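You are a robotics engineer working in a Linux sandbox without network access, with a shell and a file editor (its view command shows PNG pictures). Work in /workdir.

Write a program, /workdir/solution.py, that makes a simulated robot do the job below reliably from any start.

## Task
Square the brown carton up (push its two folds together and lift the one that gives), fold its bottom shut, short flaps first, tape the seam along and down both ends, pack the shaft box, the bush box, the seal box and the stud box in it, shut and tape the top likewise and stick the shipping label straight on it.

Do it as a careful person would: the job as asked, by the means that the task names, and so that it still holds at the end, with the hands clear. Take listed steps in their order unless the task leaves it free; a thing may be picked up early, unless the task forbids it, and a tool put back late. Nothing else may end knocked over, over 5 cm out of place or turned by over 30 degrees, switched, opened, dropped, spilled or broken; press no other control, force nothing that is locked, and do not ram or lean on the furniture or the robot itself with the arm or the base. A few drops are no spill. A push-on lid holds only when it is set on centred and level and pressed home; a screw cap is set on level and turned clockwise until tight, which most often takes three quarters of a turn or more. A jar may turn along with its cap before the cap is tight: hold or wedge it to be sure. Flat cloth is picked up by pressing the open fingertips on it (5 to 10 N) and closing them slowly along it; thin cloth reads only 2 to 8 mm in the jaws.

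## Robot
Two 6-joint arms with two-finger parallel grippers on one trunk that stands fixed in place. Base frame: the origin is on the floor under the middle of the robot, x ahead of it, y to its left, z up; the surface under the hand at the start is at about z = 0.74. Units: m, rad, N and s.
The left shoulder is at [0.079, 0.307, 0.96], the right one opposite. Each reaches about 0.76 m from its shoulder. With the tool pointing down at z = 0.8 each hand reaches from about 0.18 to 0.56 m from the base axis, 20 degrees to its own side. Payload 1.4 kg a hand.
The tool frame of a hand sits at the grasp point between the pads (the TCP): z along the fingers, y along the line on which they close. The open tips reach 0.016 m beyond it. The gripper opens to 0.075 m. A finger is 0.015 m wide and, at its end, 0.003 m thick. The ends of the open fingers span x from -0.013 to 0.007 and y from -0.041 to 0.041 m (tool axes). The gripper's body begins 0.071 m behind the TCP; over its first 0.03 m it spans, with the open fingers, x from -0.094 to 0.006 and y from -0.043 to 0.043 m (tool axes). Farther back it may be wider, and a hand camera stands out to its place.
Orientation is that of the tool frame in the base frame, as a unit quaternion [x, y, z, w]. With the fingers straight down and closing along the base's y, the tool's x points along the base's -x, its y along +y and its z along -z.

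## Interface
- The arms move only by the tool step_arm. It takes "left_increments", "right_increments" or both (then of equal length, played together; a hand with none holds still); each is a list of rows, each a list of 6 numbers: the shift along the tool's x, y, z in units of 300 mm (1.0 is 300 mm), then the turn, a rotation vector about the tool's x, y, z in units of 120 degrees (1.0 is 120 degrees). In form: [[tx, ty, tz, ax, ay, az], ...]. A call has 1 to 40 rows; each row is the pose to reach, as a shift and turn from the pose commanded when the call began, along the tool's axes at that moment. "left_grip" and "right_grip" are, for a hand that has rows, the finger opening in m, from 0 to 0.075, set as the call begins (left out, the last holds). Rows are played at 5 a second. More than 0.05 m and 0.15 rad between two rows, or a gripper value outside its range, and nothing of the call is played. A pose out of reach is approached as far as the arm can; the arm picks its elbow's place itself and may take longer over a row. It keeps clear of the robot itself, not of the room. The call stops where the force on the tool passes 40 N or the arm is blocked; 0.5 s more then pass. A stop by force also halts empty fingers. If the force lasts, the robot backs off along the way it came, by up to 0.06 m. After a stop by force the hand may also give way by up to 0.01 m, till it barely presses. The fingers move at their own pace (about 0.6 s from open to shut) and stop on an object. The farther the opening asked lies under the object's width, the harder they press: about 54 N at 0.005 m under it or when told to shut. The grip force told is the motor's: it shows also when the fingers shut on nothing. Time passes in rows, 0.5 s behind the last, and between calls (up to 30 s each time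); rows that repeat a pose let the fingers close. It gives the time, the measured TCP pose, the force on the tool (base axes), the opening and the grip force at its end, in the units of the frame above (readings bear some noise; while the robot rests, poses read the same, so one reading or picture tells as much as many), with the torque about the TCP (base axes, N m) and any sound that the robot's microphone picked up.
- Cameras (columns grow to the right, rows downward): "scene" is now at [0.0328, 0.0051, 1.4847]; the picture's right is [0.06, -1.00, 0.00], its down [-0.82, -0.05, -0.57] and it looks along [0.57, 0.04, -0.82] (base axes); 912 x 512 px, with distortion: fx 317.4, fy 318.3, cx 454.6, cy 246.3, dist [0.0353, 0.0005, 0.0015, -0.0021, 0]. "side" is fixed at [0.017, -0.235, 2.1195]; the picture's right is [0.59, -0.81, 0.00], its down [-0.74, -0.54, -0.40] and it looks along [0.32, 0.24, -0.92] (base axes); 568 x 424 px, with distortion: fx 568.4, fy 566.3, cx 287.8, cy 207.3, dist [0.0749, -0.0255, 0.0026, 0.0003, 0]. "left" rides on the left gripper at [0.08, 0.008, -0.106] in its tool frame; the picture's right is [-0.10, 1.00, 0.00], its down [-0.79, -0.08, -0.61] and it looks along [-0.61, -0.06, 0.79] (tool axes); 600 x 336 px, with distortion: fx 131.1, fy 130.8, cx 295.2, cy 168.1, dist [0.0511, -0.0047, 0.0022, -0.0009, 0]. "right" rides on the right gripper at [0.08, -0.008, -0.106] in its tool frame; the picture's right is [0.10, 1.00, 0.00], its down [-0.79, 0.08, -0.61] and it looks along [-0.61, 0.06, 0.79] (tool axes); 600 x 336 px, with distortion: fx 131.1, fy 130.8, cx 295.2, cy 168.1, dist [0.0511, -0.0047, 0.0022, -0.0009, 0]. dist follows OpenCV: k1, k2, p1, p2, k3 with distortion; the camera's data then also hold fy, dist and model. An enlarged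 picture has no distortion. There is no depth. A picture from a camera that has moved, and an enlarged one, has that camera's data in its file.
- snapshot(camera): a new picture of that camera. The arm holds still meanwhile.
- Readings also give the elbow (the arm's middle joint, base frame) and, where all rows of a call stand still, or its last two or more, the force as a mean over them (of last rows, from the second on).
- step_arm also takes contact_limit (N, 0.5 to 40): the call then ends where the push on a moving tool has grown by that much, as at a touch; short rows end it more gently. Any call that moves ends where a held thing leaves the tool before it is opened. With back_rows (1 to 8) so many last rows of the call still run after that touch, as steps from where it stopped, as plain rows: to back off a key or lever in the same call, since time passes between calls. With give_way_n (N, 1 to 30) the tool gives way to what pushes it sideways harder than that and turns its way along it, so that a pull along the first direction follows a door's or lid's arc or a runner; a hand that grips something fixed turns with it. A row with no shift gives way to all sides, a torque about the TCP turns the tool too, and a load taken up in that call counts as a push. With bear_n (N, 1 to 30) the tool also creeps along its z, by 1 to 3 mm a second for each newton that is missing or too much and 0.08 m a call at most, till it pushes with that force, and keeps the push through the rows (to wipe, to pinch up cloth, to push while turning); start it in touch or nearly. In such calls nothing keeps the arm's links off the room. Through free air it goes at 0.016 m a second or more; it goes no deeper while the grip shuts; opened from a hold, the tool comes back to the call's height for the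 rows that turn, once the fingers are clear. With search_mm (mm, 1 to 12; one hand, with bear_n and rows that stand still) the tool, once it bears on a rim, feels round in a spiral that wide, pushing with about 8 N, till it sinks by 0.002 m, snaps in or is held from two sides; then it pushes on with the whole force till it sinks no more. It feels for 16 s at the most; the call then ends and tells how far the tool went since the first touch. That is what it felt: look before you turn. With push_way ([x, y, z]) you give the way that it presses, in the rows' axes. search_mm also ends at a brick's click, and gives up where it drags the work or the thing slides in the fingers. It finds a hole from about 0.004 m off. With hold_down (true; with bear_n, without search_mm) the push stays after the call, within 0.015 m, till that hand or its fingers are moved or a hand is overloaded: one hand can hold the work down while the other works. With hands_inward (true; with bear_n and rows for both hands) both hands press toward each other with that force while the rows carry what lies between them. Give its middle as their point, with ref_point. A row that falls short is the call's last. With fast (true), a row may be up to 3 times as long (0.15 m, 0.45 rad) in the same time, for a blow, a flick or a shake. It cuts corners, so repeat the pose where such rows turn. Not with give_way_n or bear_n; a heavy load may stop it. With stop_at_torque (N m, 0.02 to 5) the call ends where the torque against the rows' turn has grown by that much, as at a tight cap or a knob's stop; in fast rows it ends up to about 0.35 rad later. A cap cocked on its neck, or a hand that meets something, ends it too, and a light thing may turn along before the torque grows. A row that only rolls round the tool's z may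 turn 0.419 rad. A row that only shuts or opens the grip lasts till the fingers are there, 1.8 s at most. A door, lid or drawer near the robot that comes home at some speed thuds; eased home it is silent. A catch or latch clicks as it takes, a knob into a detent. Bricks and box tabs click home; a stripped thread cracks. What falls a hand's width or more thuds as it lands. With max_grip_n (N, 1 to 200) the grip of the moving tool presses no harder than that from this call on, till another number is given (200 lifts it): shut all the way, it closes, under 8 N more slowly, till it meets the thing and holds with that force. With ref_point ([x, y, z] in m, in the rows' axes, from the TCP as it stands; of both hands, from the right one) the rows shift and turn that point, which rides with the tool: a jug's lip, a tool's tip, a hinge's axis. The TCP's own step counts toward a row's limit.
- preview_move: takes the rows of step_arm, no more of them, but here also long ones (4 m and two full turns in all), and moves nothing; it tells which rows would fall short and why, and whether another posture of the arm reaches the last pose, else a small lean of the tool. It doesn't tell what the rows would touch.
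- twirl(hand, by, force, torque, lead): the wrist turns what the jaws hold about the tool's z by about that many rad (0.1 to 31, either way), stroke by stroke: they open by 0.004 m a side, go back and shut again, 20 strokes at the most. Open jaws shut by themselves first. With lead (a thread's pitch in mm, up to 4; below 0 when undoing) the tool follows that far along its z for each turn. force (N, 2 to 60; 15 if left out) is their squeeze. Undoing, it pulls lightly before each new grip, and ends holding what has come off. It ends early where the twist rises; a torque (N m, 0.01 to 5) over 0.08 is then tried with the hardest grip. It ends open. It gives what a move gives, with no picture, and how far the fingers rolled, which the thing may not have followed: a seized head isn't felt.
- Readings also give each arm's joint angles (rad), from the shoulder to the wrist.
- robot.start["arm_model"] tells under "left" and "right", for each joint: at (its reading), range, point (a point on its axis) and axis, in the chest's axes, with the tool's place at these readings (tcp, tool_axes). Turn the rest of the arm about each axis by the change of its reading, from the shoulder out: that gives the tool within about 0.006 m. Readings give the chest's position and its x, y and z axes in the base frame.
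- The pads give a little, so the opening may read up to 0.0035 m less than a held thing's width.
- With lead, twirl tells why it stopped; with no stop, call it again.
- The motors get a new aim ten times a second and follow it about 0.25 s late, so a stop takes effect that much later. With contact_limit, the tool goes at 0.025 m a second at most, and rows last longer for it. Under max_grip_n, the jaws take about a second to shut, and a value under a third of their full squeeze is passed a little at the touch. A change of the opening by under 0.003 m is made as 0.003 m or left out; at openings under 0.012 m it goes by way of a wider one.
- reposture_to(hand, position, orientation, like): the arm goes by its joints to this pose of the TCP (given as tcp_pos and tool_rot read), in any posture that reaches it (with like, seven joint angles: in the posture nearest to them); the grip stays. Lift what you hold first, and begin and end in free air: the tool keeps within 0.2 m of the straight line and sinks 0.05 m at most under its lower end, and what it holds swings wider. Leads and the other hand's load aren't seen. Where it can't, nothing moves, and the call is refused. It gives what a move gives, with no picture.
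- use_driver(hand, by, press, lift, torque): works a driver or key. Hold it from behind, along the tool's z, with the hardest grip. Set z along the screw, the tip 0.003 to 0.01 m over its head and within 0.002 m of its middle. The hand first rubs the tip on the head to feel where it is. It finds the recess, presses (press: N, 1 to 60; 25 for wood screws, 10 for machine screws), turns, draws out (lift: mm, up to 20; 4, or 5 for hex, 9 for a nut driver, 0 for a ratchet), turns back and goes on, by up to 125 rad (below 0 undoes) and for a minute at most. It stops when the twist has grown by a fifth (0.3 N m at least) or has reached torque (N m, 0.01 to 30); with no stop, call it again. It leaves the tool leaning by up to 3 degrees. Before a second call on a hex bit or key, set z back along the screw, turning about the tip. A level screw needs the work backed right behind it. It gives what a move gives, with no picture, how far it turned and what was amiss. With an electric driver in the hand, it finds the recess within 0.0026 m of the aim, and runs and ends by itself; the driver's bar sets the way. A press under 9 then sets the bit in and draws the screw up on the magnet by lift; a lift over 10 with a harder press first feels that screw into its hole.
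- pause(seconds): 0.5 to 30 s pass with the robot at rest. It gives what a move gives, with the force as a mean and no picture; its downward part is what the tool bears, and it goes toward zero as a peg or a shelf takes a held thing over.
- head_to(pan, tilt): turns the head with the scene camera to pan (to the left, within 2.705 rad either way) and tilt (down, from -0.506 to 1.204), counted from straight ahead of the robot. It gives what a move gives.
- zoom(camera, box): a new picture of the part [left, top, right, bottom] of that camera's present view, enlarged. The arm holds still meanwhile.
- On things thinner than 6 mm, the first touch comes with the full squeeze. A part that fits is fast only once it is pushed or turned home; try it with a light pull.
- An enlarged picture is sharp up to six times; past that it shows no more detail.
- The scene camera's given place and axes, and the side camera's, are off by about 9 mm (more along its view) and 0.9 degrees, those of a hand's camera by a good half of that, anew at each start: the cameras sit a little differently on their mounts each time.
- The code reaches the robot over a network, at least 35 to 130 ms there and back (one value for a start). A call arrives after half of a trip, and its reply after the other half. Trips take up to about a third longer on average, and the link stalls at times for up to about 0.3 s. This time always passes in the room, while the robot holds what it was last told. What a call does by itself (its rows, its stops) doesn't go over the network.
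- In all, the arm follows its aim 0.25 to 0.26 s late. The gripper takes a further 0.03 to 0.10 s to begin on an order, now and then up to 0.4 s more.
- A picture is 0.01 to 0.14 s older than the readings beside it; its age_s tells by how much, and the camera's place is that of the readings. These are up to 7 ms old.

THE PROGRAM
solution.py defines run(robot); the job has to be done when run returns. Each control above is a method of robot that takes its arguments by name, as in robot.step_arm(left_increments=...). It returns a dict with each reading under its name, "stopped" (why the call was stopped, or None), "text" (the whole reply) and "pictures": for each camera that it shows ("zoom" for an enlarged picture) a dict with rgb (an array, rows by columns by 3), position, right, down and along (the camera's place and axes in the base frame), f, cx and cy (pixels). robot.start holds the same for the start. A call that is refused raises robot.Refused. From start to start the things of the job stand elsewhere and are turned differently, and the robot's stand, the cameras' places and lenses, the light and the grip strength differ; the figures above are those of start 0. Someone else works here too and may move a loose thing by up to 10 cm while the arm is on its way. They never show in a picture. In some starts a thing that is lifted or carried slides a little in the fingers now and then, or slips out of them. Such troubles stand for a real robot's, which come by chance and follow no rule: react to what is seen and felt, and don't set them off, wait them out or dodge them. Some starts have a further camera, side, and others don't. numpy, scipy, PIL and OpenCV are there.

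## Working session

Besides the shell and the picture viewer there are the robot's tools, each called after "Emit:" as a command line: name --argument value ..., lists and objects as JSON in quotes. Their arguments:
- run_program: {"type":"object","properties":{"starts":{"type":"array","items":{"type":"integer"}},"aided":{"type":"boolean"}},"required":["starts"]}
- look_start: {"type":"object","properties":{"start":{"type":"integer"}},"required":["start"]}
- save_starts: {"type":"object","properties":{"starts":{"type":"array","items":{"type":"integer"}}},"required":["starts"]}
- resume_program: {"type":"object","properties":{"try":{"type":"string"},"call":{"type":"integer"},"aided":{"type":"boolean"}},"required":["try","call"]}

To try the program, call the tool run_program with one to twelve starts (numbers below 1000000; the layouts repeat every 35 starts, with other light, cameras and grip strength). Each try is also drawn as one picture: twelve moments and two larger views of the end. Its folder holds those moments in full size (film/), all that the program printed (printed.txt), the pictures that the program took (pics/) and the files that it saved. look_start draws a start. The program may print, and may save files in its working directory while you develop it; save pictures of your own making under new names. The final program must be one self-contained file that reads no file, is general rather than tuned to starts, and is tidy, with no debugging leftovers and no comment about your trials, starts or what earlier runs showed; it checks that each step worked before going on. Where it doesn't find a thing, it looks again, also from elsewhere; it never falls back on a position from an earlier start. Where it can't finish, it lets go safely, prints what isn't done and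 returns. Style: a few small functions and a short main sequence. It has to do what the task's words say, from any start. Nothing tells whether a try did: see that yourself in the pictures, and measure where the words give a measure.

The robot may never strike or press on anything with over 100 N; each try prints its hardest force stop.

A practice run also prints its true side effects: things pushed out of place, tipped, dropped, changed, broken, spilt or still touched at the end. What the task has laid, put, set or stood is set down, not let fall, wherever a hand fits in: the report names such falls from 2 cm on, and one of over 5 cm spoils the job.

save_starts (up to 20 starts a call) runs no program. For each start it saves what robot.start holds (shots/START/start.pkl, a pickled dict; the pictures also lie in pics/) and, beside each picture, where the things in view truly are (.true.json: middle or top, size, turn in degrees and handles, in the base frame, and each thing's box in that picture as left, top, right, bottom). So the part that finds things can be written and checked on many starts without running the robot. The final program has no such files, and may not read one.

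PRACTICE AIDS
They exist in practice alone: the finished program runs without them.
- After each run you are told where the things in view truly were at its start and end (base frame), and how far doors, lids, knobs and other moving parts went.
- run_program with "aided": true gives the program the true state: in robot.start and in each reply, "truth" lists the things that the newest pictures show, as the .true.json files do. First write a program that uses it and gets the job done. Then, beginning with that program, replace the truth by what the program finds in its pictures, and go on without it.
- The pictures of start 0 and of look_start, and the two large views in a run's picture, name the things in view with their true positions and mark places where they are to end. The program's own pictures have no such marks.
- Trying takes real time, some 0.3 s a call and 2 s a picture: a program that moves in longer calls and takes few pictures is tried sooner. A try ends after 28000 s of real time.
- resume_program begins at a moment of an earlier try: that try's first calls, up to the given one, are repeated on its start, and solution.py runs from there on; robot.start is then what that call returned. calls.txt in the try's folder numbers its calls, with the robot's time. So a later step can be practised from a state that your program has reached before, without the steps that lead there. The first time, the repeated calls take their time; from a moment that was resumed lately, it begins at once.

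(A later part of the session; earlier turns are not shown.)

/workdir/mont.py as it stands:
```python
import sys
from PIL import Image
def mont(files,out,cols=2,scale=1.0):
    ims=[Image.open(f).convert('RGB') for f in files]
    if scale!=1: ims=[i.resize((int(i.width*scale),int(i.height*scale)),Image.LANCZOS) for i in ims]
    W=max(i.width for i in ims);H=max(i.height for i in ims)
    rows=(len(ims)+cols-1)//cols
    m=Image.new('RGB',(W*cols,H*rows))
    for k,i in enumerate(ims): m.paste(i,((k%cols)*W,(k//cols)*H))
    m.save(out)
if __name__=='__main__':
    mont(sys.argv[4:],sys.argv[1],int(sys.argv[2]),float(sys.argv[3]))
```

```bash
cd /workdir; for s in 162 165 193 185 152 177; do echo "#### $s"; grep -E "RETRY|STOP|VISION BAD|^== (5|6|7|8|9|13|14|15|16)|^hold|astray|taped|^seam|NOT CUT|Trouble|Error" runs/089_start$s/o.txt | cut -c1-190; done
```

```text
#### 162
== 5 folding the short bottom flaps: call 155 t 273 cpu 50 real 864
== 6 folding the long bottom flaps: call 179 t 344 cpu 52 real 1080
  VISION BAD flap left 195
astray -0.0005796634297296765
== 7 taping the bottom: call 226 t 414 cpu 57 real 1304
hold 0.012165750286598057 [  3.298  -3.835 -17.199] bbf=76 bw=92 fbf=52 lbf=98 lw=88 rbf=98
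hold 0.002866975922244278 [ -0.824  -0.009 -14.682] bbf=90 btf=6 bw=92 fbf=42 lbf=98 lw=88 rbf=98
seam 2 1
NOT CUT
taped 0 0 bbf=54 bw=92 fbf=42 lbf=98 lw=88 rbf=98
  VISION BAD bottom shut 314
taped shares (np.float64(0.0), np.float64(0.0))
is_taped False {'near': 53.1}
RETRY 315 the tape did not stay on all the way None
  VISION BAD bottom shut 317
RETRY 317 there is no room for the arms None
  VISION BAD bottom shut 319
    raise Trouble('there is no room for the arms')
<run_path>.Trouble: there is no room for the arms
#### 165
== 5 folding the short bottom flaps: call 167 t 290 cpu 46 real 944
== 6 folding the long bottom flaps: call 202 t 375 cpu 50 real 1224
  VISION BAD flap left 218
astray 0.0038394366780994116
== 7 taping the bottom: call 351 t 614 cpu 65 real 1946
  STOP 380 stopped in row 4 (right hand): the force on the tool passed its limit at 40 N (the readings are from []
RETRY 384 the tape gun could not be taken None
  STOP 422 stopped in row 4 (right hand): the force on the tool passed its limit at 40 N (the readings are from []
RETRY 426 the tape gun could not be taken None
    raise Trouble('the tape gun could not be taken')
<run_path>.Trouble: the tape gun could not be taken
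#### 193
== 5 folding the short bottom flaps: call 149 t 261 cpu 44 real 878
== 6 folding the long bottom flaps: call 173 t 333 cpu 47 real 1103
  VISION BAD flap left 189
astray 0.00428379816483937
== 7 taping the bottom: call 220 t 404 cpu 52 real 1328
hold -0.001773431955619961 [  0.548  -0.322 -11.086] bbf=89 bw=92 fbf=90 ftf=2 lbf=97 lw=88 rbf=97
hold -0.0009287629767303876 [ -1.011   0.667 -13.555] bbf=90 bw=92 fbf=90 lbf=97 lw=88 rbf=97 rw=88
seam 8 1
taped 1 1 bbf=90 bw=91 fbf=90 lbf=97 lw=89 rbf=97
taped shares (np.float64(0.6483790523690773), np.float64(0.997506234413965))
is_taped False {'far': 90.5, 'left': 97.3, 'near': 90.4, 'right': 96.6}
RETRY 298 the tape did not stay on all the way None
  VISION BAD flap right 310
hold -0.002044560339212073 [  2.272  -1.57  -13.044] bbf=90 bw=91 fbf=90 lbf=97 lw=89 rbf=97
hold -0.0006344869411093437 [ -1.123   0.264 -13.774] bbf=90 bw=91 fbf=90 lbf=97 lw=89 rbf=96 rw=89
seam 11 0
taped 1 1 bbf=90 bw=91 fbf=90 lbf=97 lw=89 rbf=96
taped shares (np.float64(0.997506234413965), np.float64(0.997506234413965))
is_taped True {'far': 90.5, 'left': 97.3, 'near': 90.5, 'right': 96.5}
== 8 standing it upright: call 377 t 645 cpu 66 real 2403
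seam shares tipped 0.0 [np.float32(0.07490949)]
seam shares bottom shut 0.997506234413965 [np.float32(0.054181285)]
  VISION BAD bottom shut 401
RETRY 417 there is no room for the arms None
seam shares tipped 0.0 [np.float32(0.067708805)]
seam shares bottom shut 0.997506234413965 [np.float32(0.073422484)]
RETRY 422 there is no room for the arms None
seam shares tipped 0.0 [np.float32(0.06799445)]
seam shares bottom shut 0.997506234413965 [np.float32(0.070048355)]
    raise Trouble('there is no room for the arms')
<run_path>.Trouble: there is no room for the arms
#### 185
== 5 folding the short bottom flaps: call 138 t 250 cpu 37 real 800
astray 0.006230785038360914
RETRY 257 the short flaps would not stay in None
== 6 folding the long bottom flaps: call 281 t 624 cpu 54 real 1902
  VISION BAD flap left 297
astray -0.00861233516901988
== 7 taping the bottom: call 386 t 781 cpu 65 real 2530
hold -0.0056068370732331695 [-0.089  0.456 -9.64 ] bbf=91 btf=2 bw=91 fbf=89 lbf=97 lw=89 rbf=101
hold -0.0077595319873334755 [ -0.794  -0.203 -12.984] bbf=91 bw=91 fbf=90 lbf=97 lw=89 rbf=101 rw=89
seam 13 0
  STOP 445 stopped in row 10 (right hand): the arm was blocked; the commanded pose is now the measured one []
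  STOP 449 stopped in row 4 (right hand): the arm was blocked; the commanded pose is now the measured one []
  STOP 451 stopped in row 1 (right hand): the arm was blocked; the commanded pose is now the measured one []
  STOP 452 stopped in row 6 (right hand): the arm was blocked; the commanded pose is now the measured one []
  STOP 453 stopped in row 6 (right hand): the arm was blocked; the commanded pose is now the measured one []
  STOP 454 stopped in row 6 (right hand): the arm was blocked; the commanded pose is now the measured one []
  STOP 455 stopped in row 8 (right hand): the arm was blocked; the commanded pose is now the measured one []
  STOP 456 stopped in row 6 (right hand): the arm was blocked; the commanded pose is now the measured one []
  STOP 457 stopped in row 6 (right hand): the arm was blocked; the commanded pose is now the measured one []
  STOP 458 stopped in row 6 (right hand): the arm was blocked; the commanded pose is now the measured one []
  STOP 459 stopped in row 10 (right hand): the arm was blocked; the commanded pose is now the measured one []
RETRY 460 the roller missed the carton None
  VISION BAD flap far 483
  VISION BAD flap right 483
  VISION BAD flap near 483
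hold -0.005256384369450858 [  2.578  -1.179 -12.672] bbf=91 bw=91 fbf=90 lbf=97 lw=89 rbf=101
hold -0.007783424420394477 [ -0.662   0.001 -12.968] bbf=91 bw=91 fbf=90 lbf=97 lw=89 rbf=101 rw=89
seam 11 0
  STOP 528 stopped in row 9 (right hand): the arm was blocked; the commanded pose is now the measured one []
  STOP 541 stopped in row 5 (right hand): the arm was blocked; the commanded pose is now the measured one []
  STOP 546 stopped in row 2 (right hand): the arm was blocked; the commanded pose is now the measured one []
  STOP 547 stopped in row 3 (right hand): the arm was blocked; the commanded pose is now the measured one []
  STOP 548 stopped in row 3 (right hand): the arm was blocked; the commanded pose is now the measured one []
  STOP 549 stopped in row 3 (right hand): the arm was blocked; the commanded pose is now the measured one []
taped 1 1 bbf=91 bw=91 fbf=90 lbf=97 lw=89 rbf=101
taped shares (np.float64(0.997506234413965), np.float64(0.997506234413965))
is_taped True {'far': 90.7, 'right': 100.9, 'near': 89.8, 'left': 96.8}
== 8 standing it upright: call 560 t 1060 cpu 81 real 4388
seam shares tipped 0.0 [np.float32(0.073576495)]
seam shares bottom shut 0.997506234413965 [np.float32(0.04377427)]
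seam shares tipped 0.997506234413965 [np.float32(-0.6727943)]
seam shares tipped 0.0 [np.float32(-0.60493857)]
seam shares tipped 0.0 [np.float32(-0.67373455)]
== 9 packing the shaft box: call 617 t 1171 cpu 89 real 4718
#### 152
== 5 folding the short bottom flaps: call 188 t 315 cpu 46 real 1013
== 6 folding the long bottom flaps: call 212 t 387 cpu 49 real 1256
astray 0.0004701637712305473
== 7 taping the bottom: call 261 t 458 cpu 55 real 1488
hold 0.010220657031748796 [  3.194  -2.299 -15.765] bbf=90 bw=92 fbf=90 lbf=100 lw=88 rbf=99
hold 0.0019143955415718036 [ -0.632   0.206 -14.498] bbf=90 btf=2 bw=92 fbf=90 lbf=100 lw=88 rbf=99
seam 9 0
taped 0 1 bbf=90 bw=92 fbf=90 lbf=100 lw=88 rbf=99
taped shares (np.float64(0.8728179551122194), np.float64(0.0))
is_taped False {'far': 90.5, 'left': 99.6, 'near': 90.4, 'right': 99.2}
RETRY 337 the tape did not stay on all the way None
  VISION BAD flap far 349
  VISION BAD flap near 349
  VISION BAD flap right 349
hold 0.009328561435067221 [  3.627  -2.918 -16.369] bbf=90 bw=92 fbf=90 lbf=100 lw=88 rbf=99
hold 0.0013603650242707296 [ -0.407  -0.291 -14.837] bbf=90 bw=92 fbf=90 lbf=100 lw=88 rbf=99
seam 10 0
taped 1 1 bbf=90 bw=92 fbf=90 lbf=100 lw=88 rbf=99
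taped shares (np.float64(0.997506234413965), np.float64(0.997506234413965))
is_taped True {'far': 90.5, 'left': 99.6, 'near': 90.5, 'right': 99.2}
== 8 standing it upright: call 416 t 690 cpu 70 real 2696
seam shares tipped 0.0 [np.float32(0.069376215)]
seam shares bottom shut 0.997506234413965 [np.float32(0.059045497)]
seam shares tipped 0.997506234413965 [np.float32(-0.6352617)]
seam shares tipped 0.0 [np.float32(-0.6088183)]
seam shares tipped 0.0 [np.float32(-0.6742421)]
== 9 packing the shaft box: call 479 t 808 cpu 79 real 3277
astray -0.002653213985591013
== 13 folding the short top flaps: call 606 t 984 cpu 89 real 4107
== 14 folding the long top flaps: call 651 t 1089 cpu 94 real 4533
astray -0.000471467928255892
== 15 taping the top: call 698 t 1159 cpu 100 real 4770
#### 177
== 5 folding the short bottom flaps: call 166 t 299 cpu 47 real 966
== 6 folding the long bottom flaps: call 190 t 373 cpu 50 real 1205
  VISION BAD flap left 206
astray 0.008735013703740996
== 7 taping the bottom: call 237 t 448 cpu 56 real 1437
hold 0.0054093379856393654 [  2.007  -1.197 -13.685] bbf=88 btf=2 bw=92 fbf=90 lbf=101 lw=88 rbf=99
hold 0.0038427275983296014 [ -0.624  -0.588 -15.311] bbf=88 bw=92 fbf=90 lbf=101 lw=88 rbf=99
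seam 9 1
taped 2 1 bbf=90 bw=92 fbf=90 lbf=101 lw=88 rbf=99
taped shares (np.float64(0.6483790523690773), np.float64(0.997506234413965))
is_taped False {'far': 90.5, 'near': 90.5, 'left': 101.1, 'right': 99.4}
RETRY 313 the tape did not stay on all the way None
  VISION BAD flap far 325
  VISION BAD flap right 325
hold 0.005364690708765444 [  3.032  -2.106 -14.984] bbf=90 bw=92 fbf=90 lbf=101 lw=88 rbf=99
hold 0.003020594768570753 [ -1.027  -0.007 -14.53 ] bbf=90 bw=92 fbf=90 lbf=101 lw=88 rbf=99 rw=88
seam 13 0
taped 1 1 bbf=90 bw=92 fbf=90 lbf=101 lw=88 rbf=99
taped shares (np.float64(0.997506234413965), np.float64(0.997506234413965))
is_taped True {'far': 90.5, 'near': 90.4, 'left': 101.1, 'right': 99.3}
== 8 standing it upright: call 393 t 696 cpu 72 real 2672
seam shares tipped 0.0 [np.float32(-0.03958261)]
seam shares bottom shut 0.997506234413965 [np.float32(0.08116141)]
seam shares tipped 0.997506234413965 [np.float32(-0.78178513)]
seam shares tipped 0.0 [np.float32(-0.7311715)]
seam shares tipped 0.0 [np.float32(-0.79125345)]
== 9 packing the shaft box: call 447 t 800 cpu 82 real 3212
== 13 folding the short top flaps: call 576 t 1012 cpu 92 real 4113
== 14 folding the long top flaps: call 625 t 1125 cpu 97 real 4563
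astray 0.0019329502989816894
  STOP 659 stopped in row 2 (left hand): the arm was blocked (arm near the other arm); the commanded pose is no []
  STOP 660 None ['row 4 (row 4: the arm would meet the other arm; short by 0.013 m and 0.035 rad)', 'row 4 (row 4: the arm would meet the other arm; short by 0.007 m and 0.017 rad)']
  STOP 661 stopped in row 1 (left hand): the arm was blocked (hand on something outside); the commanded pose is ['row 1 (row 1: the arm would meet the other arm; short by 0.011 m and 0.035 r
  STOP 662 None ['row 4 (row 4: the arm would meet the other arm; short by 0.007 m and 0.035 rad)']
  STOP 664 stopped in row 2 (left hand): the arm was blocked (hand on something outside); the commanded pose is ['row 1 (row 1: the arm would meet the other arm; short by 0.01 m and 0.052 ra
  STOP 665 None ['row 5 (row 5: the arm would meet the other arm; short by 0.004 m and 0.017 rad)']
  STOP 666 None ['row 1 (row 1: the arm would meet the other arm; short by 0.017 m and 0.052 rad)']
```

```bash
cd /workdir; for s in 193 177 152; do echo "#### $s"; awk '/^== 7/{f=1} /RETRY/{f=0} f' runs/089_start$s/o.txt | grep -E "^roll|roller|^hold|^held|^seam|^taped" | cut -c1-170 | sed 's/np.float64//g; s/  */ /g' | head -60; done; grep -h "^seam" runs/08[78]*/o.txt | sort | uniq -c | awk '{a[$4]+=$1} END{for(k in a) print "088 snaps",k,a[k]}'
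```

```text
#### 193
hold -0.001773431955619961 [ 0.548 -0.322 -11.086] bbf=89 bw=92 fbf=90 ftf=2 lbf=97 lw=88 rbf=97
held (0.417 -0.089 52) off [ 6. -2.3 0. 1.4]
roll (-0.16, 0.03, -3) (0, 0) true [-6, -154, 34] read [6, -163, 35] box [-2, 6] est [ 6. -163. 35.] pull [ 0.1 0.1 -0.5] 
 roller 0.62 [-10. -9. -6.]
 roller off [1. 2.]
roll (-0.163, -0.064, -3) (0, 0) true [5, -155, -57] read [18, -165, -57] box [-2, 6] est [ 6. -163. -63.] pull [-0. -0.1 -0.1] 
roll (-0.1365, -0.064, -3) (7, 0) true [-1, -132, -65] read [14, -130, -64] box [0, 7] est [ 1. -128. -70.] pull [0.5 0.2 0.3] 
roll (-0.1365, (-0.07455458345364571), -3) (7, 0) true [2, -131, -65] read [17, -130, -64] box [0, 8] est [ 6. -136. -75.] pull [-0. 0. 0.6] 
roll (-0.1365, -0.04, -3) (7, 0) true [0, -128, -37] read [16, -128, -36] box [0, 8] est [ 4. -134. -47.] pull [-0.8 0.2 1.8] rip
roll (-0.1365, -0.016, -3) (7, 0) true [1, -128, -9] read [16, -127, -7] box [2, 10] est [ 5. -133. -18.] pull [-1.1 0. 2.1] riprip
roll (-0.1365, 0.028, -3) (0, 0) true [2, -121, 42] read [15, -131, 45] box [2, 10] est [ 4. -137. 34.] pull [-1.5 -0.1 1.6] ripriprip
roll (-0.1365, 0.028, -3) (0, 0) true [3, -124, 43] read [13, -133, 45] box [2, 10] est [ 1. -139. 34.] pull [-1.2 -0.1 0.9] ripriprip
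roll (-0.1365, 0.028, -3) (0, 0) true [-1, -122, 42] read [12, -131, 43] box [2, 10] est [ 0. -137. 32.] pull [-0.9 -0.2 0.4] ripriprip
 roller 0.66 [-2. 3. -1.]
 roller off [1. 1.]
roll (-0.109, 0.028, -3) (0, 0) true [-3, -100, 41] read [10, -107, 42] box [2, 10] est [ 0. -113. 28.] pull [-1. 0. 0.6] ripriprip
roll (-0.109, 0.0125, -3) (0, -7) true [-16, -83, 10] read [-2, -90, 10] box [2, 10] est [-12. -94. -5.] pull [ 2.9 -0.6 -2.1] ripriprip
roll (-0.109, 0.0125, -3) (0, -7) true [-13, -96, 11] read [9, -105, 9] box [2, 11] est [ -2. -106. 10.] pull [ 3.5 -0.8 -0.4] ripriprip
 roller 0.73 [-10. -6. -6.]
 roller off [0. 1.]
roll (-0.08, 0.0125, -6) (0, -7) true [-11, -92, 11] read [21, -99, 9] box [2, 11] est [ 1. -95. 6.] pull [3.3 0.1 0.5] ripriprip
roll (-0.05, 0.0125, -10) (0, -7) true [-12, -47, 11] read [24, -56, 9] box [2, 11] est [ 4. -52. 6.] pull [1.8 0.3 0.9] ripriprip
roll (-0.02, 0.0125, -15) (0, -7) true [-13, -16, 11] read [22, -21, 9] box [2, 11] est [ 2. -17. 6.] pull [1.3 0.2 0.3] ipripripsnap
hold -0.0009287629767303876 [ -1.011 0.667 -13.555] bbf=90 bw=92 fbf=90 lbf=97 lw=88 rbf=97 rw=88
held (0.416 -0.082 54) off [ 5.8 -3.7 0. 1.3]
 roller 0.86 [ -6. -15. -3.]
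 roller off [0. 3.]
roll (0.02, 0.0125, -28) (0, -7) true [-4, 31, 11] read [32, 24, 10] box [0, 7] est [-1. 23. 5.] pull [ 2.5 -0.4 -0.8] snaprip, rip
 roller 0.85 [-3. -1. -2.]
 roller off [0. 2.]
roll (0.05, 0.0125, -40) (0, -7) true [1, 60, 12] read [37, 56, 12] box [0, 7] est [ 1. 54. 5.] pull [ 2.8 -0.8 -0.3] prip, riprip
 roller 0.11 [ 31. -14. 18.]
roll (0.08, 0.0125, -48) (0, -7) true [-1, 87, 11] read [37, 84, 13] box [0, 7] est [ 1. 81. 7.] pull [ 2.7 -0.9 0. ] p, ripriprip
roll (0.09, 0.0125, -48) (0, -7) true [-2, 95, 11] read [36, 92, 13] box [0, 7] est [ 1. 90. 7.] pull [ 2.1 -0.5 0.3] p, ripriprip
roll (0.09, 0.0125, -48) (0, -7) true [2, 98, 11] read [40, 93, 13] box [0, 7] est [ 4. 91. 12.] pull [0. 0.4 1.1] p, ripriprip
 roller 0.76 [-6. 1. -4.]
 roller off [-1. 1.]
roll (0.113, 0.0125, -48) (0, -7) true [1, 113, 10] read [39, 107, 13] box [0, 7] est [ -0. 112. 10.] pull [-0.2 0.6 0.1] ripripriprip
seam 8 1
roll (0.152, 0.018, -48) (0, 0) true [-2, 158, 15] read [35, 152, 20] box [0, 7] est [ -4. 157. 17.] pull [-0.4 0.3 0.3] ripripriprip
roll (0.152, 0.018, -48) (0, 0) true [-4, 157, 15] read [35, 149, 21] box [0, 7] est [ -3. 154. 18.] pull [-1.5 0.7 0.8] ripripriprip
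roll (0.15, -0.013, -48) (0, 0) true [-1, 152, -11] read [35, 146, -6] box [0, 7] est [ -3. 152. -10.] pull [-1.6 0.5 0.6] ripripriprip
roll (0.15, -0.013, -48) (0, 0) true [-4, 150, -13] read [34, 145, -8] box [0, 7] est [ -5. 151. -12.] pull [-1.7 0.5 0.6] ripripriprip
roll (0.1365, -0.013, -48) (-7, 0) true [-9, 143, -13] read [30, 124, -2] box [-1, 7] est [ -9. 131. -6.] pull [ 2.8 -2.2 -2.3] ripripriprip
roll (0.1365, (-0.005730938447107897), -48) (-7, 0) true [-9, 141, -14] read [35, 125, -5] box [-1, 7] est [ -4. 136. -8.] pull [ 0.4 1.2 -0.8] ripripriprip
held (0.416 -0.082 54) off [-0.9 0.6 0. 1.7]
roll (0.1365, -0.04, -48) (-7, 0) true [-10, 136, -44] read [32, 118, -34] box [0, -1] est [ -7. 130. -37.] pull [ 2.5 -1.1 -2.2] rip
roll (0.1365, -0.064, -48) (-7, 0) true [-10, 135, -71] read [33, 119, -61] box [0, -1] est [ -6. 130. -64.] pull [ 2.3 0.1 -2.1] rip
roll (0.1365, -0.064, -20) (-5, 0) true [8, 144, -45] read [54, 125, -39] box [0, -1] est [ 15. 135. -40.] pull [-2.5 0.6 -0.2] rip
roll (0.1365, -0.064, -48) (-7, 0) true [-13, 134, -74] read [26, 118, -66] box [-1, -1] est [-13. 130. -68.] pull [ 1.4 -1.9 -2.1] ripsnap
roll (0.1365, -0.064, -48) (-7, 0) true [-13, 133, -75] read [28, 119, -67] box [-1, -1] est [-11. 131. -70.] pull [ 3. -0.8 -2.7] ripsnap
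roll (0.1365, -0.064, -14) (-8, 0) true [14, 145, -39] read [59, 123, -33] box [0, -1] est [ 20. 133. -34.] pull [-3.2 0.2 -0.1] ripsnap
roll (0.15, -0.06, -25) (0, 0) true [-1, 152, -60] read [42, 141, -55] box [0, -1] est [ 3. 152. -54.] pull [-5.3 1. 3.3] ripsnap
roll (0.165, -0.055, -25) (0, 0) true [-13, 165, -67] read [29, 153, -62] box [-2, -2] est [-10. 164. -60.] pull [-4.9 1. 3.4] ripsnap
roll (0.17, 0.04, -35) (0, 0) true [-8, 167, 41] read [33, 155, 48] box [-2, -2] est [ -6. 167. 47.] pull [-3.1 0.6 1.9] ripsnap
taped 1 1 bbf=90 bw=91 fbf=90 lbf=97 lw=89 rbf=97
taped shares ((0.6483790523690773), (0.997506234413965))
#### 177
hold 0.0054093379856393654 [ 2.007 -1.197 -13.685] bbf=88 btf=2 bw=92 fbf=90 lbf=101 lw=88 rbf=99
held (0.452 -0.055 57) off [ 4.6 -0.4 0. 1.1]
roll (-0.16, 0.03, -3) (0, 0) true [-5, -139, 39] read [4, -164, 37] box [-2, 4] est [ 4. -164. 37.] pull [ 0.8 0.1 -0.8] 
 roller 0.71 [-15. 2. -8.]
 roller off [0. 1.]
roll (-0.163, -0.064, -3) (0, 0) true [3, -148, -46] read [12, -174, -48] box [-2, 4] est [ 7. -164. -60.] pull [-0.1 -0.1 -0.4] 
roll (-0.163, -0.064, -3) (0, 0) true [3, -148, -47] read [13, -173, -50] box [-2, 4] est [ 7. -163. -61.] pull [-0.4 -0.1 -0.6] 
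roll (-0.1365, -0.064, -3) (7, 0) true [-6, -134, -56] read [7, -146, -58] box [-1, 4] est [ 2. -136. -69.] pull [-0.2 0.2 -0.1] 
roll (-0.1365, (-0.06945622187101491), -3) (7, 0) true [-4, -134, -57] read [8, -146, -58] box [-1, 4] est [ 3. -137. -70.] pull [ 0.2 0. -0.2] 
roll (-0.1365, -0.04, -3) (7, 0) true [-5, -135, -39] read [8, -146, -39] box [-1, 4] est [ 3. -136. -50.] pull [-0.3 0.3 1.1] rip
roll (-0.1365, -0.016, -3) (7, 0) true [-3, -133, -9] read [9, -146, -10] box [-1, 4] est [ 4. -136. -21.] pull [-0.5 0.1 1.8] riprip
roll (-0.1365, 0.028, -3) (0, 0) true [2, -124, 50] read [12, -147, 49] box [-1, 4] est [ 7. -138. 37.] pull [-1.5 -0. 1.2] ripriprip
roll (-0.1365, 0.028, -3) (0, 0) true [-2, -125, 45] read [7, -147, 45] box [-1, 4] est [ 2. -138. 33.] pull [-1.5 -0.1 0.7] ripriprip
roll (-0.1365, 0.028, -3) (0, 0) true [-6, -123, 44] read [5, -146, 42] box [-1, 4] est [ -0. -136. 30.] pull [-1.2 -0.1 0.3] ripriprip
 roller 0.74 [ 0. -1. 0.]
 roller off [ 0. -0.]
roll (-0.109, 0.028, -3) (0, 0) true [-8, -98, 37] read [4, -119, 36] box [-1, 4] est [ -2. -110. 25.] pull [-1. 0. 0.6] ripriprip
roll (-0.109, 0.0125, -3) (0, -7) true [-19, -81, 11] read [-8, -102, 5] box [-1, 4] est [-14. -92. -5.] pull [ 2.8 -0.8 -1.9] ripriprip
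roll (-0.109, 0.0125, -3) (0, -7) true [-18, -89, 11] read [6, -112, 5] box [-1, 5] est [ -2. -99. 10.] pull [ 3.3 -1.3 -0.5] ripriprip
 roller 0.82 [-11. -12. -6.]
 roller off [0. 2.]
roll (-0.08, 0.0125, -6) (0, -7) true [-16, -88, 12] read [22, -110, 7] box [-1, 5] est [ 0. -92. 7.] pull [ 3.2 -0.6 0.4] ripriprip
roll (-0.05, 0.0125, -10) (0, -7) true [-17, -53, 12] read [24, -75, 9] box [-1, 5] est [ 2. -58. 8.] pull [ 2.5 -0.1 0.6] ripriprip
roll (-0.02, 0.0125, -15) (0, -7) true [-18, -16, 12] read [24, -38, 11] box [-1, 5] est [ 2. -21. 9.] pull [1.7 0. 0.5] ipripripsnap
hold 0.0038427275983296014 [ -0.624 -0.588 -15.311] bbf=88 bw=92 fbf=90 lbf=101 lw=88 rbf=99
held (0.453 -0.053 58) off [ 4.3 -1. 0. 0.7]
 roller 0.78 [ -7. -17. -4.]
 roller off [1. 4.]
roll (0.02, 0.0125, -28) (0, -7) true [-1, 29, 12] read [40, 10, 20] box [-1, 4] est [ 3. 22. 9.] pull [0.7 0.2 0.5] snaprip, rip
 roller 0.78 [-5. -2. -3.]
 roller off [-1. 2.]
roll (0.05, 0.0125, -40) (0, -7) true [3, 53, 12] read [42, 38, 25] box [-1, 4] est [ 0. 50. 9.] pull [0.6 0.1 0. ] prip, riprip
 roller 0.41 [-3. 1. -2.]
roll (0.08, 0.0125, -48) (0, -7) true [4, 85, 10] read [42, 72, 28] box [-1, 4] est [ 1. 82. 10.] pull [ 0.9 -0.2 -0.2] p, ripriprip
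roll (0.09, 0.0125, -48) (0, -7) true [4, 92, 11] read [42, 80, 27] box [-1, 4] est [ 0. 90. 10.] pull [ 0.9 -0.2 0. ] ripripriprip
roll (0.09, 0.0125, -48) (0, -7) true [3, 91, 11] read [42, 80, 28] box [-1, 4] est [ 0. 90. 12.] pull [ 0.6 -0.1 0.1] ripripriprip
 roller 0.61 [24. 8. 14.]
roll (0.113, 0.0125, -48) (0, -7) true [1, 114, 10] read [41, 102, 28] box [-1, 4] est [ -1. 112. 13.] pull [ 0.8 -0. -0.1] ripripriprip
seam 9 1
roll (0.152, 0.018, -48) (0, 0) true [-2, 159, 13] read [38, 146, 33] box [-1, 4] est [ -3. 156. 17.] pull [0.1 0. 0.3] ripripriprip
roll (0.152, 0.018, -48) (0, 0) true [-1, 158, 15] read [38, 145, 35] box [-1, 4] est [ -3. 155. 19.] pull [-0.4 0. 0.4] ripripriprip
roll (0.15, -0.013, -48) (0, 0) true [0, 155, -12] read [38, 141, 8] box [-1, 4] est [ -3. 151. -8.] pull [-0.3 -0.2 0.1] ripripriprip
roll (0.15, -0.013, -48) (0, 0) true [-1, 154, -14] read [37, 141, 5] box [-1, 4] est [ -5. 151. -11.] pull [ 0. -0.4 -0.2] ripripriprip
roll (0.1365, -0.013, -48) (-7, 0) true [-4, 139, -15] read [32, 118, 7] box [-1, 4] est [ -9. 129. -9.] pull [ 3.8 -1.8 -2.4] ripripriprip
roll (0.1365, (-0.00907209544570034), -48) (-7, 0) true [0, 140, -19] read [37, 119, 3] box [-1, 4] est [ -5. 136. -12.] pull [ 2.1 0.9 -1.3] ripripriprip
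held (0.454 -0.053 58) off [-2.7 2.9 0. 0.2]
roll (0.1365, -0.04, -48) (-7, 0) true [0, 130, -39] read [37, 112, -19] box [-1, -4] est [ -5. 130. -35.] pull [ 3.4 -0.7 -2.4] rip
roll (0.1365, -0.04, -48) (-7, 0) true [1, 130, -42] read [37, 112, -21] box [-1, -4] est [ -5. 130. -37.] pull [ 4. -0.3 -2.8] riprip
roll (0.1365, -0.064, -48) (-7, 0) true [-2, 131, -69] read [36, 112, -48] box [-1, -4] est [ -6. 130. -63.] pull [ 4.5 -0.3 -3.2] riprip
roll (0.1365, -0.064, -20) (-5, 0) true [18, 141, -41] read [59, 118, -28] box [-1, -4] est [ 17. 140. -38.] pull [-1.6 0.6 -0.7] ripripsnap
roll (0.15, -0.06, -25) (0, 0) true [2, 153, -59] read [44, 135, -46] box [-2, -3] est [ 2. 157. -54.] pull [-2.6 0. 1.3] ripripsnap
roll (0.165, -0.055, -25) (0, 0) true [-8, 160, -64] read [34, 142, -51] box [-2, -4] est [ -8. 165. -58.] pull [-2. -0.1 1.1] ripripsnap
roll (0.17, 0.04, -35) (0, 0) true [-4, 165, 34] read [35, 146, 51] box [-2, -4] est [ -7. 167. 40.] pull [-2. 0.1 1. ] ripripsnap
taped 2 1 bbf=90 bw=92 fbf=90 lbf=101 lw=88 rbf=99
taped shares ((0.6483790523690773), (0.997506234413965))
#### 152
hold 0.010220657031748796 [ 3.194 -2.299 -15.765] bbf=90 bw=92 fbf=90 lbf=100 lw=88 rbf=99
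held (0.425 -0.098 54) off [ 3.5 -0.4 0. 1.3]
roll (-0.16, 0.03, -3) (0, 0) true [5, -155, 33] read [7, -163, 37] box [-1, 3] est [ 7. -163. 37.] pull [ 0.3 -0. -0.9] 
 roller 0.34 [-7. 0. -4.]
roll (-0.163, -0.064, -3) (0, 0) true [5, -156, -68] read [6, -163, -63] box [0, 2] est [ 6. -163. -63.] pull [-0.1 -0. -0. ] 
roll (-0.1365, -0.064, -3) (7, 0) true [-1, -136, -74] read [2, -133, -69] box [0, 2] est [ 2. -133. -69.] pull [0. 0.2 0.5] 
roll (-0.1365, (-0.06892602182139751), -3) (7, 0) true [0, -135, -76] read [3, -133, -70] box [0, 2] est [ 3. -136. -70.] pull [0.5 0. 0.5] 
roll (-0.1365, -0.04, -3) (7, 0) true [3, -136, -55] read [4, -132, -49] box [1, 2] est [ 4. -136. -49.] pull [-0.6 0.3 2. ] 
roll (-0.1365, -0.016, -3) (7, 0) true [1, -136, -23] read [5, -133, -17] box [-1, 3] est [ 5. -137. -17.] pull [-0.6 0. 2.1] rip
roll (-0.1365, 0.028, -3) (0, 0) true [5, -133, 28] read [3, -138, 34] box [-1, 3] est [ 3. -142. 34.] pull [-0.8 0.2 1.6] riprip
roll (-0.1365, 0.028, -3) (0, 0) true [2, -129, 25] read [1, -134, 31] box [-1, 3] est [ 1. -138. 31.] pull [-0.8 0.2 1.3] riprip
 roller 0.32 [-8. 2. -5.]
roll (-0.109, 0.028, -3) (0, 0) true [0, -102, 25] read [1, -108, 30] box [-1, 3] est [ 1. -112. 30.] pull [-0.8 0.2 1.1] riprip
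roll (-0.109, 0.0125, -3) (0, -7) true [-3, -93, 11] read [-3, -99, 14] box [-1, 2] est [ -3. -103. 14.] pull [ 0.3 -0.1 -0.6] ripriprip
roll (-0.109, 0.0125, -3) (0, -7) true [-3, -93, 11] read [-1, -100, 14] box [-1, 2] est [ -1. -104. 13.] pull [ 0.6 -0.3 -0.3] ripriprip
 roller 0.46 [-7. 0. -4.]
 roller off [2. 3.]
roll (-0.08, 0.0125, -6) (0, -7) true [3, -86, 11] read [3, -91, 16] box [-1, 2] est [ -1. -90. 12.] pull [0.9 0.2 0.2] ripriprip
roll (-0.05, 0.0125, -10) (0, -7) true [8, -51, 11] read [6, -54, 17] box [-1, 2] est [ 2. -53. 12.] pull [-0.1 0.5 0.6] ripripriprip
roll (-0.02, 0.0125, -15) (0, -7) true [8, -20, 11] read [5, -22, 18] box [-1, 2] est [ 1. -22. 13.] pull [-0.5 0.7 0.3] ripripriprip
hold 0.0019143955415718036 [ -0.632 0.206 -14.498] bbf=90 btf=2 bw=92 fbf=90 lbf=100 lw=88 rbf=99
held (0.426 -0.097 54) off [ 6.8 -2.4 0. 1. ]
 roller 0.36 [1. 3. 0.]
roll (0.02, 0.0125, -28) (0, -7) true [12, 17, 11] read [6, 18, 19] box [-2, 7] est [ 2. 17. 15.] pull [-2.1 1.4 1.2] priprip, rip
 roller 0.42 [3. 5. 2.]
roll (0.05, 0.0125, -40) (0, -7) true [13, 43, 11] read [3, 47, 18] box [-2, 7] est [-1. 46. 14.] pull [-2.9 2.1 0.6] prip, riprip
 roller 0.17 [-33. 1. -19.]
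roll (0.08, 0.0125, -48) (0, -7) true [11, 74, 11] read [0, 80, 17] box [-2, 7] est [-4. 78. 14.] pull [-1.1 1.2 -1. ] p, ripriprip
roll (0.09, 0.0125, -48) (0, -7) true [16, 83, 11] read [2, 89, 17] box [-2, 7] est [-2. 87. 13.] pull [-0.9 1.4 -0. ] p, ripriprip
roll (0.09, 0.0125, -48) (0, -7) true [16, 84, 11] read [2, 90, 18] box [-2, 7] est [-1. 88. 13.] pull [-0.6 1.3 -0.2] p, ripriprip
 roller 0.62 [-12. -4. -7.]
 roller off [-22. 20.]
roll (0.113, 0.0125, -48) (0, -7) true [25, 97, 11] read [11, 102, 18] box [-2, 7] est [ -3. 109. 11.] pull [-0.3 1.4 -0.1] p, ripriprip
roll (0.113, 0.0125, -48) (0, -7) true [27, 99, 11] read [14, 104, 18] box [-2, 7] est [ -0. 112. 11.] pull [-0.5 1.7 0.1] p, ripriprip
seam 9 0
roll (0.152, 0.018, -48) (0, 0) true [26, 154, 9] read [11, 158, 19] box [-2, 7] est [ -3. 165. 12.] pull [0.2 0.3 0.2] p, ripriprip
roll (0.152, 0.018, -48) (0, 0) true [24, 149, 12] read [11, 150, 23] box [-2, 7] est [ -3. 157. 16.] pull [-0.3 0.2 0.6] p, ripriprip
roll (0.152, 0.018, -48) (0, 0) true [24, 146, 14] read [10, 148, 24] box [-2, 7] est [ -4. 155. 17.] pull [-0.9 0.4 1. ] p, ripriprip
roll (0.15, -0.013, -48) (0, 0) true [23, 145, -14] read [10, 144, -3] box [-2, 7] est [ -4. 152. -10.] pull [-0.7 0.1 0.6] p, ripriprip
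roll (0.1365, -0.013, -48) (-7, 0) true [25, 143, -15] read [12, 136, -1] box [-3, 7] est [ -2. 143. -9.] pull [-1.9 0.7 1. ] p, ripriprip
roll (0.1365, (-0.009731775294789524), -48) (-7, 0) true [24, 144, -16] read [9, 137, -2] box [-3, 7] est [ -5. 137. -11.] pull [-2.8 0.5 1.5] p, ripriprip
held (0.425 -0.098 54) off [2.1 0.9 0. 1.2]
roll (0.1365, -0.04, -48) (-7, 0) true [19, 138, -41] read [5, 131, -28] box [-1, 1] est [ -9. 132. -36.] pull [ 0.7 -2.1 -0.9] 
roll (0.1365, -0.04, -48) (-7, 0) true [18, 137, -47] read [6, 132, -33] box [-1, 1] est [ -8. 133. -41.] pull [ 1.5 -0.5 -1.4] 
roll (0.1365, -0.064, -48) (-7, 0) true [20, 137, -70] read [7, 133, -56] box [-1, 1] est [ -7. 133. -64.] pull [ 2.1 -0.3 -1.8] 
roll (0.1365, -0.064, -20) (-5, 0) true [37, 147, -42] read [33, 138, -31] box [-2, 1] est [ 20. 142. -39.] pull [-3.3 0.8 0.7] snap
roll (0.15, -0.06, -25) (0, 0) true [24, 154, -56] read [19, 154, -44] box [-4, 0] est [ 5. 158. -51.] pull [-2.2 0. 1.1] snap
roll (0.165, -0.055, -25) (0, 0) true [5, 158, -68] read [1, 159, -56] box [-4, 0] est [-13. 163. -62.] pull [-1.8 0.1 1.3] snap
roll (0.17, 0.04, -35) (0, 0) true [17, 161, 34] read [6, 162, 47] box [-4, 0] est [ -8. 165. 39.] pull [-2.4 0.7 1.7] snap
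taped 0 1 bbf=90 bw=92 fbf=90 lbf=100 lw=88 rbf=99
taped shares ((0.8728179551122194), (0.0))
088 snaps 0 17
088 snaps 1 19
088 snaps 2 2
```

```bash
cd /workdir; for s in 164 170 183 191 192 195; do echo "#### $s"; grep -E "RETRY|STOP|VISION BAD [^f]|^== (5|6|7|8|9|13|14|15|16)|^hold|taped s|^seam [0-9]|NOT CUT|Trouble|Error" runs/089_start$s/o.txt | cut -c1-150 | sed 's/np.float64//g; s/\([0-9]\.[0-9][0-9][0-9]\)[0-9]*/\1/g'; done; python3 mont.py v/a.png 3 0.55 runs/089_start162/retry315.png runs/089_start193/retry298.png runs/089_start193/retry417.png runs/089_start165/retry384.png runs/089_start185/retry257.png runs/089_start185/retry460.png runs/089_start177/retry313.png runs/089_start152/retry337.png runs/089_start165/fail7.png
```

```text
#### 164
  STOP 189 stopped in row 2 (left hand): the arm was blocked (forearm on something outside); the commanded pose []
== 5 folding the short bottom flaps: call 197 t 324 cpu 49 real 996
== 6 folding the long bottom flaps: call 234 t 411 cpu 52 real 1270
== 7 taping the bottom: call 280 t 480 cpu 57 real 1493
hold -0.007 [ 0.165  0.338 -9.555] bbf=90 bw=92 fbf=89 lbf=92 lw=88 rbf=91
  STOP 317 None ['row 6 (row 6: the arm would meet the other arm; short by 0.013 m and 0.0 rad)']
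hold -0.006 [ -0.881   0.115 -13.039] bbf=90 bw=92 fbf=90 lbf=92 lw=88 rbf=91 rw=88
seam 13 0
taped shares ((0.997), (0.997))
== 8 standing it upright: call 360 t 604 cpu 65 real 2066
  VISION BAD bottom shut 384
  STOP 401 None ['row 3 (row 3: the arm would meet the other arm; short by 0.009 m and 0.0 rad)']
  STOP 403 None ['row 1 (row 1: the arm would meet the other arm; short by 0.01 m and 0.035 rad)']
  STOP 405 None ['row 1 (row 1: the arm would meet the other arm; short by 0.034 m and 0.105 rad)']
RETRY 405 an arm was stopped on its way None
  STOP 419 stopped in row 1 (left hand): the arm was blocked (forearm on the other arm); the commanded pose is  []
  STOP 420 None ['row 2 (row 2: the arm would meet the other arm; short by 0.004 m and 0.0 rad)']
== 9 packing the shaft box: call 480 t 809 cpu 80 real 3015
== 13 folding the short top flaps: call 613 t 1004 cpu 91 real 3911
== 14 folding the long top flaps: call 656 t 1109 cpu 95 real 4337
  STOP 705 None ['row 2 (row 2: the arm would meet the other arm; short by 0.007 m and 0.07 rad)', 'row 2 (row 2: the arm would meet the other arm; sh
  STOP 706 None ['row 1 (row 1: the arm would meet the other arm; short by 0.016 m and 0.07 rad)']
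  STOP 707 None ['row 1 (row 1: the arm would meet the other arm; short by 0.014 m and 0.087 rad)']
  STOP 708 None ['row 1 (row 1: the arm would meet the other arm; short by 0.01 m and 0.087 rad)']
  STOP 710 None ['row 1 (row 1: the arm would meet the other arm; short by 0.009 m and 0.07 rad)']
  STOP 711 None ['row 1 (row 1: the arm would meet the other arm; short by 0.01 m and 0.087 rad)']
  STOP 712 None ['row 1 (row 1: the arm would meet the other arm; short by 0.008 m and 0.052 rad)']
  STOP 713 None ['row 2 (row 2: the arm would meet the other arm; short by 0.01 m and 0.087 rad)']
  STOP 715 None ['row 1 (row 1: the arm would meet the other arm; short by 0.015 m and 0.035 rad)']
  STOP 716 None ['row 1 (row 1: the arm would meet the other arm; short by 0.009 m and 0.017 rad)', 'row 1 (row 1: the arm would meet the other arm; s
  STOP 718 stopped in row 1 (left hand): the arm was blocked (hand on the other arm); the commanded pose is now ['row 1 (row 1: the arm would meet the
== 15 taping the top: call 727 t 1201 cpu 102 real 4668
hold -0.001 [-0.634  0.506 -8.973] bbf=90 btf=84 bw=92 fbf=90 ftf=82 lbf=90 ltf=89 rbf=90 rtf=90 rw=88
#### 170
  STOP 161 stopped in row 2 (left hand): the arm was blocked; the commanded pose is now the measured one []
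== 5 folding the short bottom flaps: call 169 t 292 cpu 42 real 920
== 6 folding the long bottom flaps: call 195 t 366 cpu 44 real 1163
== 7 taping the bottom: call 241 t 437 cpu 50 real 1382
hold -0.008 [-0.109  0.635 -9.031] bbf=90 bw=92 fbf=88 lbf=93 lw=88 rbf=99
hold -0.008 [ -0.6    -0.617 -13.164] bbf=90 btf=2 bw=92 fbf=90 lbf=93 lw=88 rbf=99 rw=88
seam 10 0
taped shares ((0.997), (0.997))
== 8 standing it upright: call 321 t 560 cpu 57 real 1935
== 9 packing the shaft box: call 368 t 654 cpu 66 real 2239
== 13 folding the short top flaps: call 497 t 853 cpu 76 real 3306
== 14 folding the long top flaps: call 540 t 958 cpu 82 real 3877
  STOP 574 None ['row 2 (row 2: the arm would meet the other arm; short by 0.004 m and 0.035 rad)']
  STOP 575 stopped in row 1 (left hand): the arm was blocked (hand on something outside); the commanded pose is ['row 1 (row 1: the arm would meet the
  STOP 576 stopped in row 5 (left hand): the arm was blocked (hand on something outside); the commanded pose is []
  STOP 577 stopped in row 4 (left hand): the arm was blocked (hand on something outside); the commanded pose is ['row 4 (row 4: the arm would meet the
  STOP 579 None ['row 4 (row 4: the arm would meet the other arm; short by 0.008 m and 0.035 rad)', 'row 4 (row 4: the arm would meet the other arm; s
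  STOP 580 None ['row 1 (row 1: the arm would meet the other arm; short by 0.018 m and 0.035 rad)']
  STOP 582 None ['row 2 (row 2: the arm would meet the other arm; short by 0.013 m and 0.035 rad)']
  STOP 583 None ['row 1 (row 1: the arm would meet the other arm; short by 0.012 m and 0.035 rad)']
  STOP 584 stopped in row 3 (left hand): the force on the tool passed its limit at 46 N (the readings are from  []
== 15 taping the top: call 592 t 1038 cpu 88 real 4184
hold -0.003 [-0.96   0.601 -8.197] bbf=90 btf=83 bw=92 fbf=90 ftf=84 lbf=90 ltf=90 lw=88 rbf=90 rtf=89
hold -0.007 [ -0.513  -0.916 -13.411] bbf=90 btf=90 fbf=90 ftf=90 lbf=90 ltf=90 lw=88 rbf=90 rtf=90
seam 12 1
taped shares ((0.997), (0.997))
== 16 putting the tape gun back: call 671 t 1160 cpu 96 real 4785
#### 183
== 5 folding the short bottom flaps: call 167 t 307 cpu 46 real 994
== 6 folding the long bottom flaps: call 191 t 380 cpu 48 real 1245
== 7 taping the bottom: call 237 t 453 cpu 53 real 1478
hold 0.005 [  2.078  -1.412 -13.807] bbf=89 bw=92 fbf=90 lbf=98 lw=88 rbf=95
hold 0.001 [ -0.853   0.21  -14.259] bbf=90 bw=92 fbf=90 lbf=98 lw=88 rbf=95
seam 12 0
taped shares ((0.997), (0.997))
== 8 standing it upright: call 312 t 571 cpu 60 real 2006
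  STOP 355 stopped in row 13 (left hand): the arm was blocked; the commanded pose is now the measured one []
== 9 packing the shaft box: call 371 t 685 cpu 70 real 2386
== 13 folding the short top flaps: call 507 t 892 cpu 80 real 3549
== 14 folding the long top flaps: call 550 t 1000 cpu 85 real 4101
  STOP 583 None ['row 2 (row 2: the arm would meet the other arm; short by 0.007 m and 0.052 rad)', 'row 2 (row 2: the arm would meet the other arm; s
  STOP 584 None ['row 1 (row 1: the arm would meet the other arm; short by 0.015 m and 0.087 rad)']
  STOP 585 None ['row 1 (row 1: the arm would meet the other arm; short by 0.008 m and 0.052 rad)']
  STOP 586 None ['row 2 (row 2: the arm would meet the other arm; short by 0.013 m and 0.105 rad)']
  STOP 588 None ['row 2 (row 2: the arm would meet the other arm; short by 0.011 m and 0.087 rad)']
  STOP 589 stopped in row 5 (right hand): the arm was blocked (hand on the other arm); the commanded pose is no []
== 15 taping the top: call 598 t 1077 cpu 89 real 4382
hold 0.004 [  1.7    -0.858 -12.853] bbf=90 btf=90 bw=92 fbf=90 ftf=89 lbf=90 ltf=90 lw=88 rbf=90 rtf=89
hold -0.000 [ -0.466  -0.392 -14.568] bbf=90 btf=90 fbf=90 ftf=90 lbf=90 ltf=90 lw=88 rbf=90 rtf=90
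seam 11 1
#### 191
  STOP 139 stopped in row 1 (left hand): the held thing left the tool; the commanded pose is now the measured o []
== 5 folding the short bottom flaps: call 202 t 363 cpu 52 real 1133
== 6 folding the long bottom flaps: call 226 t 436 cpu 54 real 1375
== 7 taping the bottom: call 272 t 510 cpu 59 real 1619
hold 0.005 [  2.146  -1.469 -14.021] bbf=89 bw=92 fbf=90 lbf=101 lw=88 rbf=97
hold 0.004 [ -0.593   0.157 -14.975] bbf=90 bw=92 fbf=90 lbf=101 lw=88 rbf=97
seam 11 0
taped shares ((0.997), (0.997))
== 8 standing it upright: call 347 t 634 cpu 67 real 2159
== 9 packing the shaft box: call 398 t 733 cpu 74 real 2602
  STOP 467 None ["row 1 (row 1: the arm can't take that pose from this posture; short by 0.0 m and 0.07 rad)"]
== 13 folding the short top flaps: call 516 t 920 cpu 85 real 3569
== 14 folding the long top flaps: call 563 t 1031 cpu 89 real 4147
  STOP 597 None ['row 2 (row 2: the arm would meet the other arm; short by 0.008 m and 0.052 rad)']
  STOP 598 None ['row 1 (row 1: the arm would meet the other arm; short by 0.017 m and 0.052 rad)', 'row 1 (row 1: the arm would meet the other arm; s
  STOP 599 None ['row 1 (row 1: the arm would meet the other arm; short by 0.019 m and 0.087 rad)', 'row 1 (row 1: the arm would meet the other arm; s
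  STOP 600 None ['row 1 (row 1: the arm would meet the other arm; short by 0.019 m and 0.087 rad)', 'row 1 (row 1: the arm would meet the other arm; s
  STOP 602 None ['row 1 (row 1: the arm would meet the other arm; short by 0.019 m and 0.105 rad)', 'row 1 (row 1: the arm would meet the other arm; s
  STOP 603 None ['row 1 (row 1: the arm would meet the other arm; short by 0.018 m and 0.105 rad)', 'row 1 (row 1: the arm would meet the other arm; s
== 15 taping the top: call 611 t 1106 cpu 94 real 4432
hold 0.005 [  1.596  -1.098 -13.138] bbf=90 btf=90 bw=92 fbf=90 ftf=88 lbf=90 ltf=90 lw=88 rbf=90 rtf=89
hold 0.002 [ -0.574   0.049 -14.779] bbf=90 btf=90 fbf=90 ftf=90 lbf=90 ltf=90 lw=88 rbf=90 rtf=90
#### 192
  aid error TypeError("'NoneType' object is not subscriptable")
  aid error TypeError("'NoneType' object is not subscriptable")
  STOP 31 stopped in row 5 (right hand): the held thing left the tool; the commanded pose is now the measured  []
== 5 folding the short bottom flaps: call 197 t 334 cpu 45 real 1062
== 6 folding the long bottom flaps: call 221 t 405 cpu 48 real 1300
== 7 taping the bottom: call 268 t 477 cpu 53 real 1535
hold 0.005 [  2.721  -1.247 -14.346] bbf=89 bw=92 fbf=90 ftf=2 lbf=100 lw=88 rbf=100
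hold 0.002 [ -0.837   0.151 -14.483] bbf=90 bw=92 fbf=90 lbf=100 lw=88 rbf=100 rw=88
seam 9 0
taped shares ((0.997), (0.997))
== 8 standing it upright: call 347 t 601 cpu 65 real 2098
  STOP 401 stopped in row 2 (left hand): the arm was blocked; the commanded pose is now the measured one []
== 9 packing the shaft box: call 408 t 716 cpu 74 real 2632
  STOP 432 stopped in row 2 (left hand): the force on the tool passed its limit at 40 N (the readings are from  []
== 13 folding the short top flaps: call 583 t 979 cpu 88 real 3885
== 14 folding the long top flaps: call 631 t 1086 cpu 92 real 4344
  STOP 665 None ['row 2 (row 2: the arm would meet the other arm; short by 0.007 m and 0.052 rad)', 'row 2 (row 2: the arm would meet the other arm; s
  STOP 666 None ['row 1 (row 1: the arm would meet the other arm; short by 0.015 m and 0.07 rad)']
  STOP 667 None ['row 1 (row 1: the arm would meet the other arm; short by 0.013 m and 0.07 rad)']
  STOP 668 None ['row 1 (row 1: the arm would meet the other arm; short by 0.009 m and 0.052 rad)']
  STOP 670 None ['row 1 (row 1: the arm would meet the other arm; short by 0.004 m and 0.017 rad)']
  STOP 671 None ['row 1 (row 1: the arm would meet the other arm; short by 0.011 m and 0.07 rad)']
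  STOP 672 stopped in row 3 (right hand): the force on the tool passed its limit at 44 N (the readings are from ['row 2 (row 2: the arm would meet the
== 15 taping the top: call 683 t 1162 cpu 97 real 4621
hold 0.006 [  2.117  -1.138 -13.73 ] bbf=90 btf=90 bw=92 fbf=90 ftf=89 lbf=90 ltf=90 lw=88 rbf=90 rtf=89
#### 195
== 5 folding the short bottom flaps: call 151 t 269 cpu 42 real 888
== 6 folding the long bottom flaps: call 175 t 340 cpu 44 real 1116
== 7 taping the bottom: call 222 t 413 cpu 50 real 1342
hold 0.008 [  2.777  -1.715 -14.936] bbf=89 bw=92 fbf=90 lbf=100 lw=88 rbf=97
hold 0.002 [ -0.785   0.582 -14.309] bbf=90 bw=92 fbf=90 lbf=100 lw=88 rbf=97 rw=88
seam 12 0
taped shares ((0.997), (0.997))
== 8 standing it upright: call 299 t 532 cpu 58 real 1871
== 9 packing the shaft box: call 354 t 635 cpu 67 real 2206
== 13 folding the short top flaps: call 503 t 860 cpu 81 real 3349
== 14 folding the long top flaps: call 548 t 964 cpu 85 real 3958
== 15 taping the top: call 596 t 1036 cpu 90 real 4243
hold 0.006 [  2.139  -1.037 -13.748] bbf=90 btf=90 bw=92 fbf=90 ftf=89 lbf=90 ltf=90 lw=88 rbf=90 rtf=89
hold 0.000 [ -0.614  -0.231 -14.617] bbf=90 btf=90 fbf=90 ftf=89 lbf=90 ltf=90 lw=88 rbf=90 rtf=90
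seam 14 1
```

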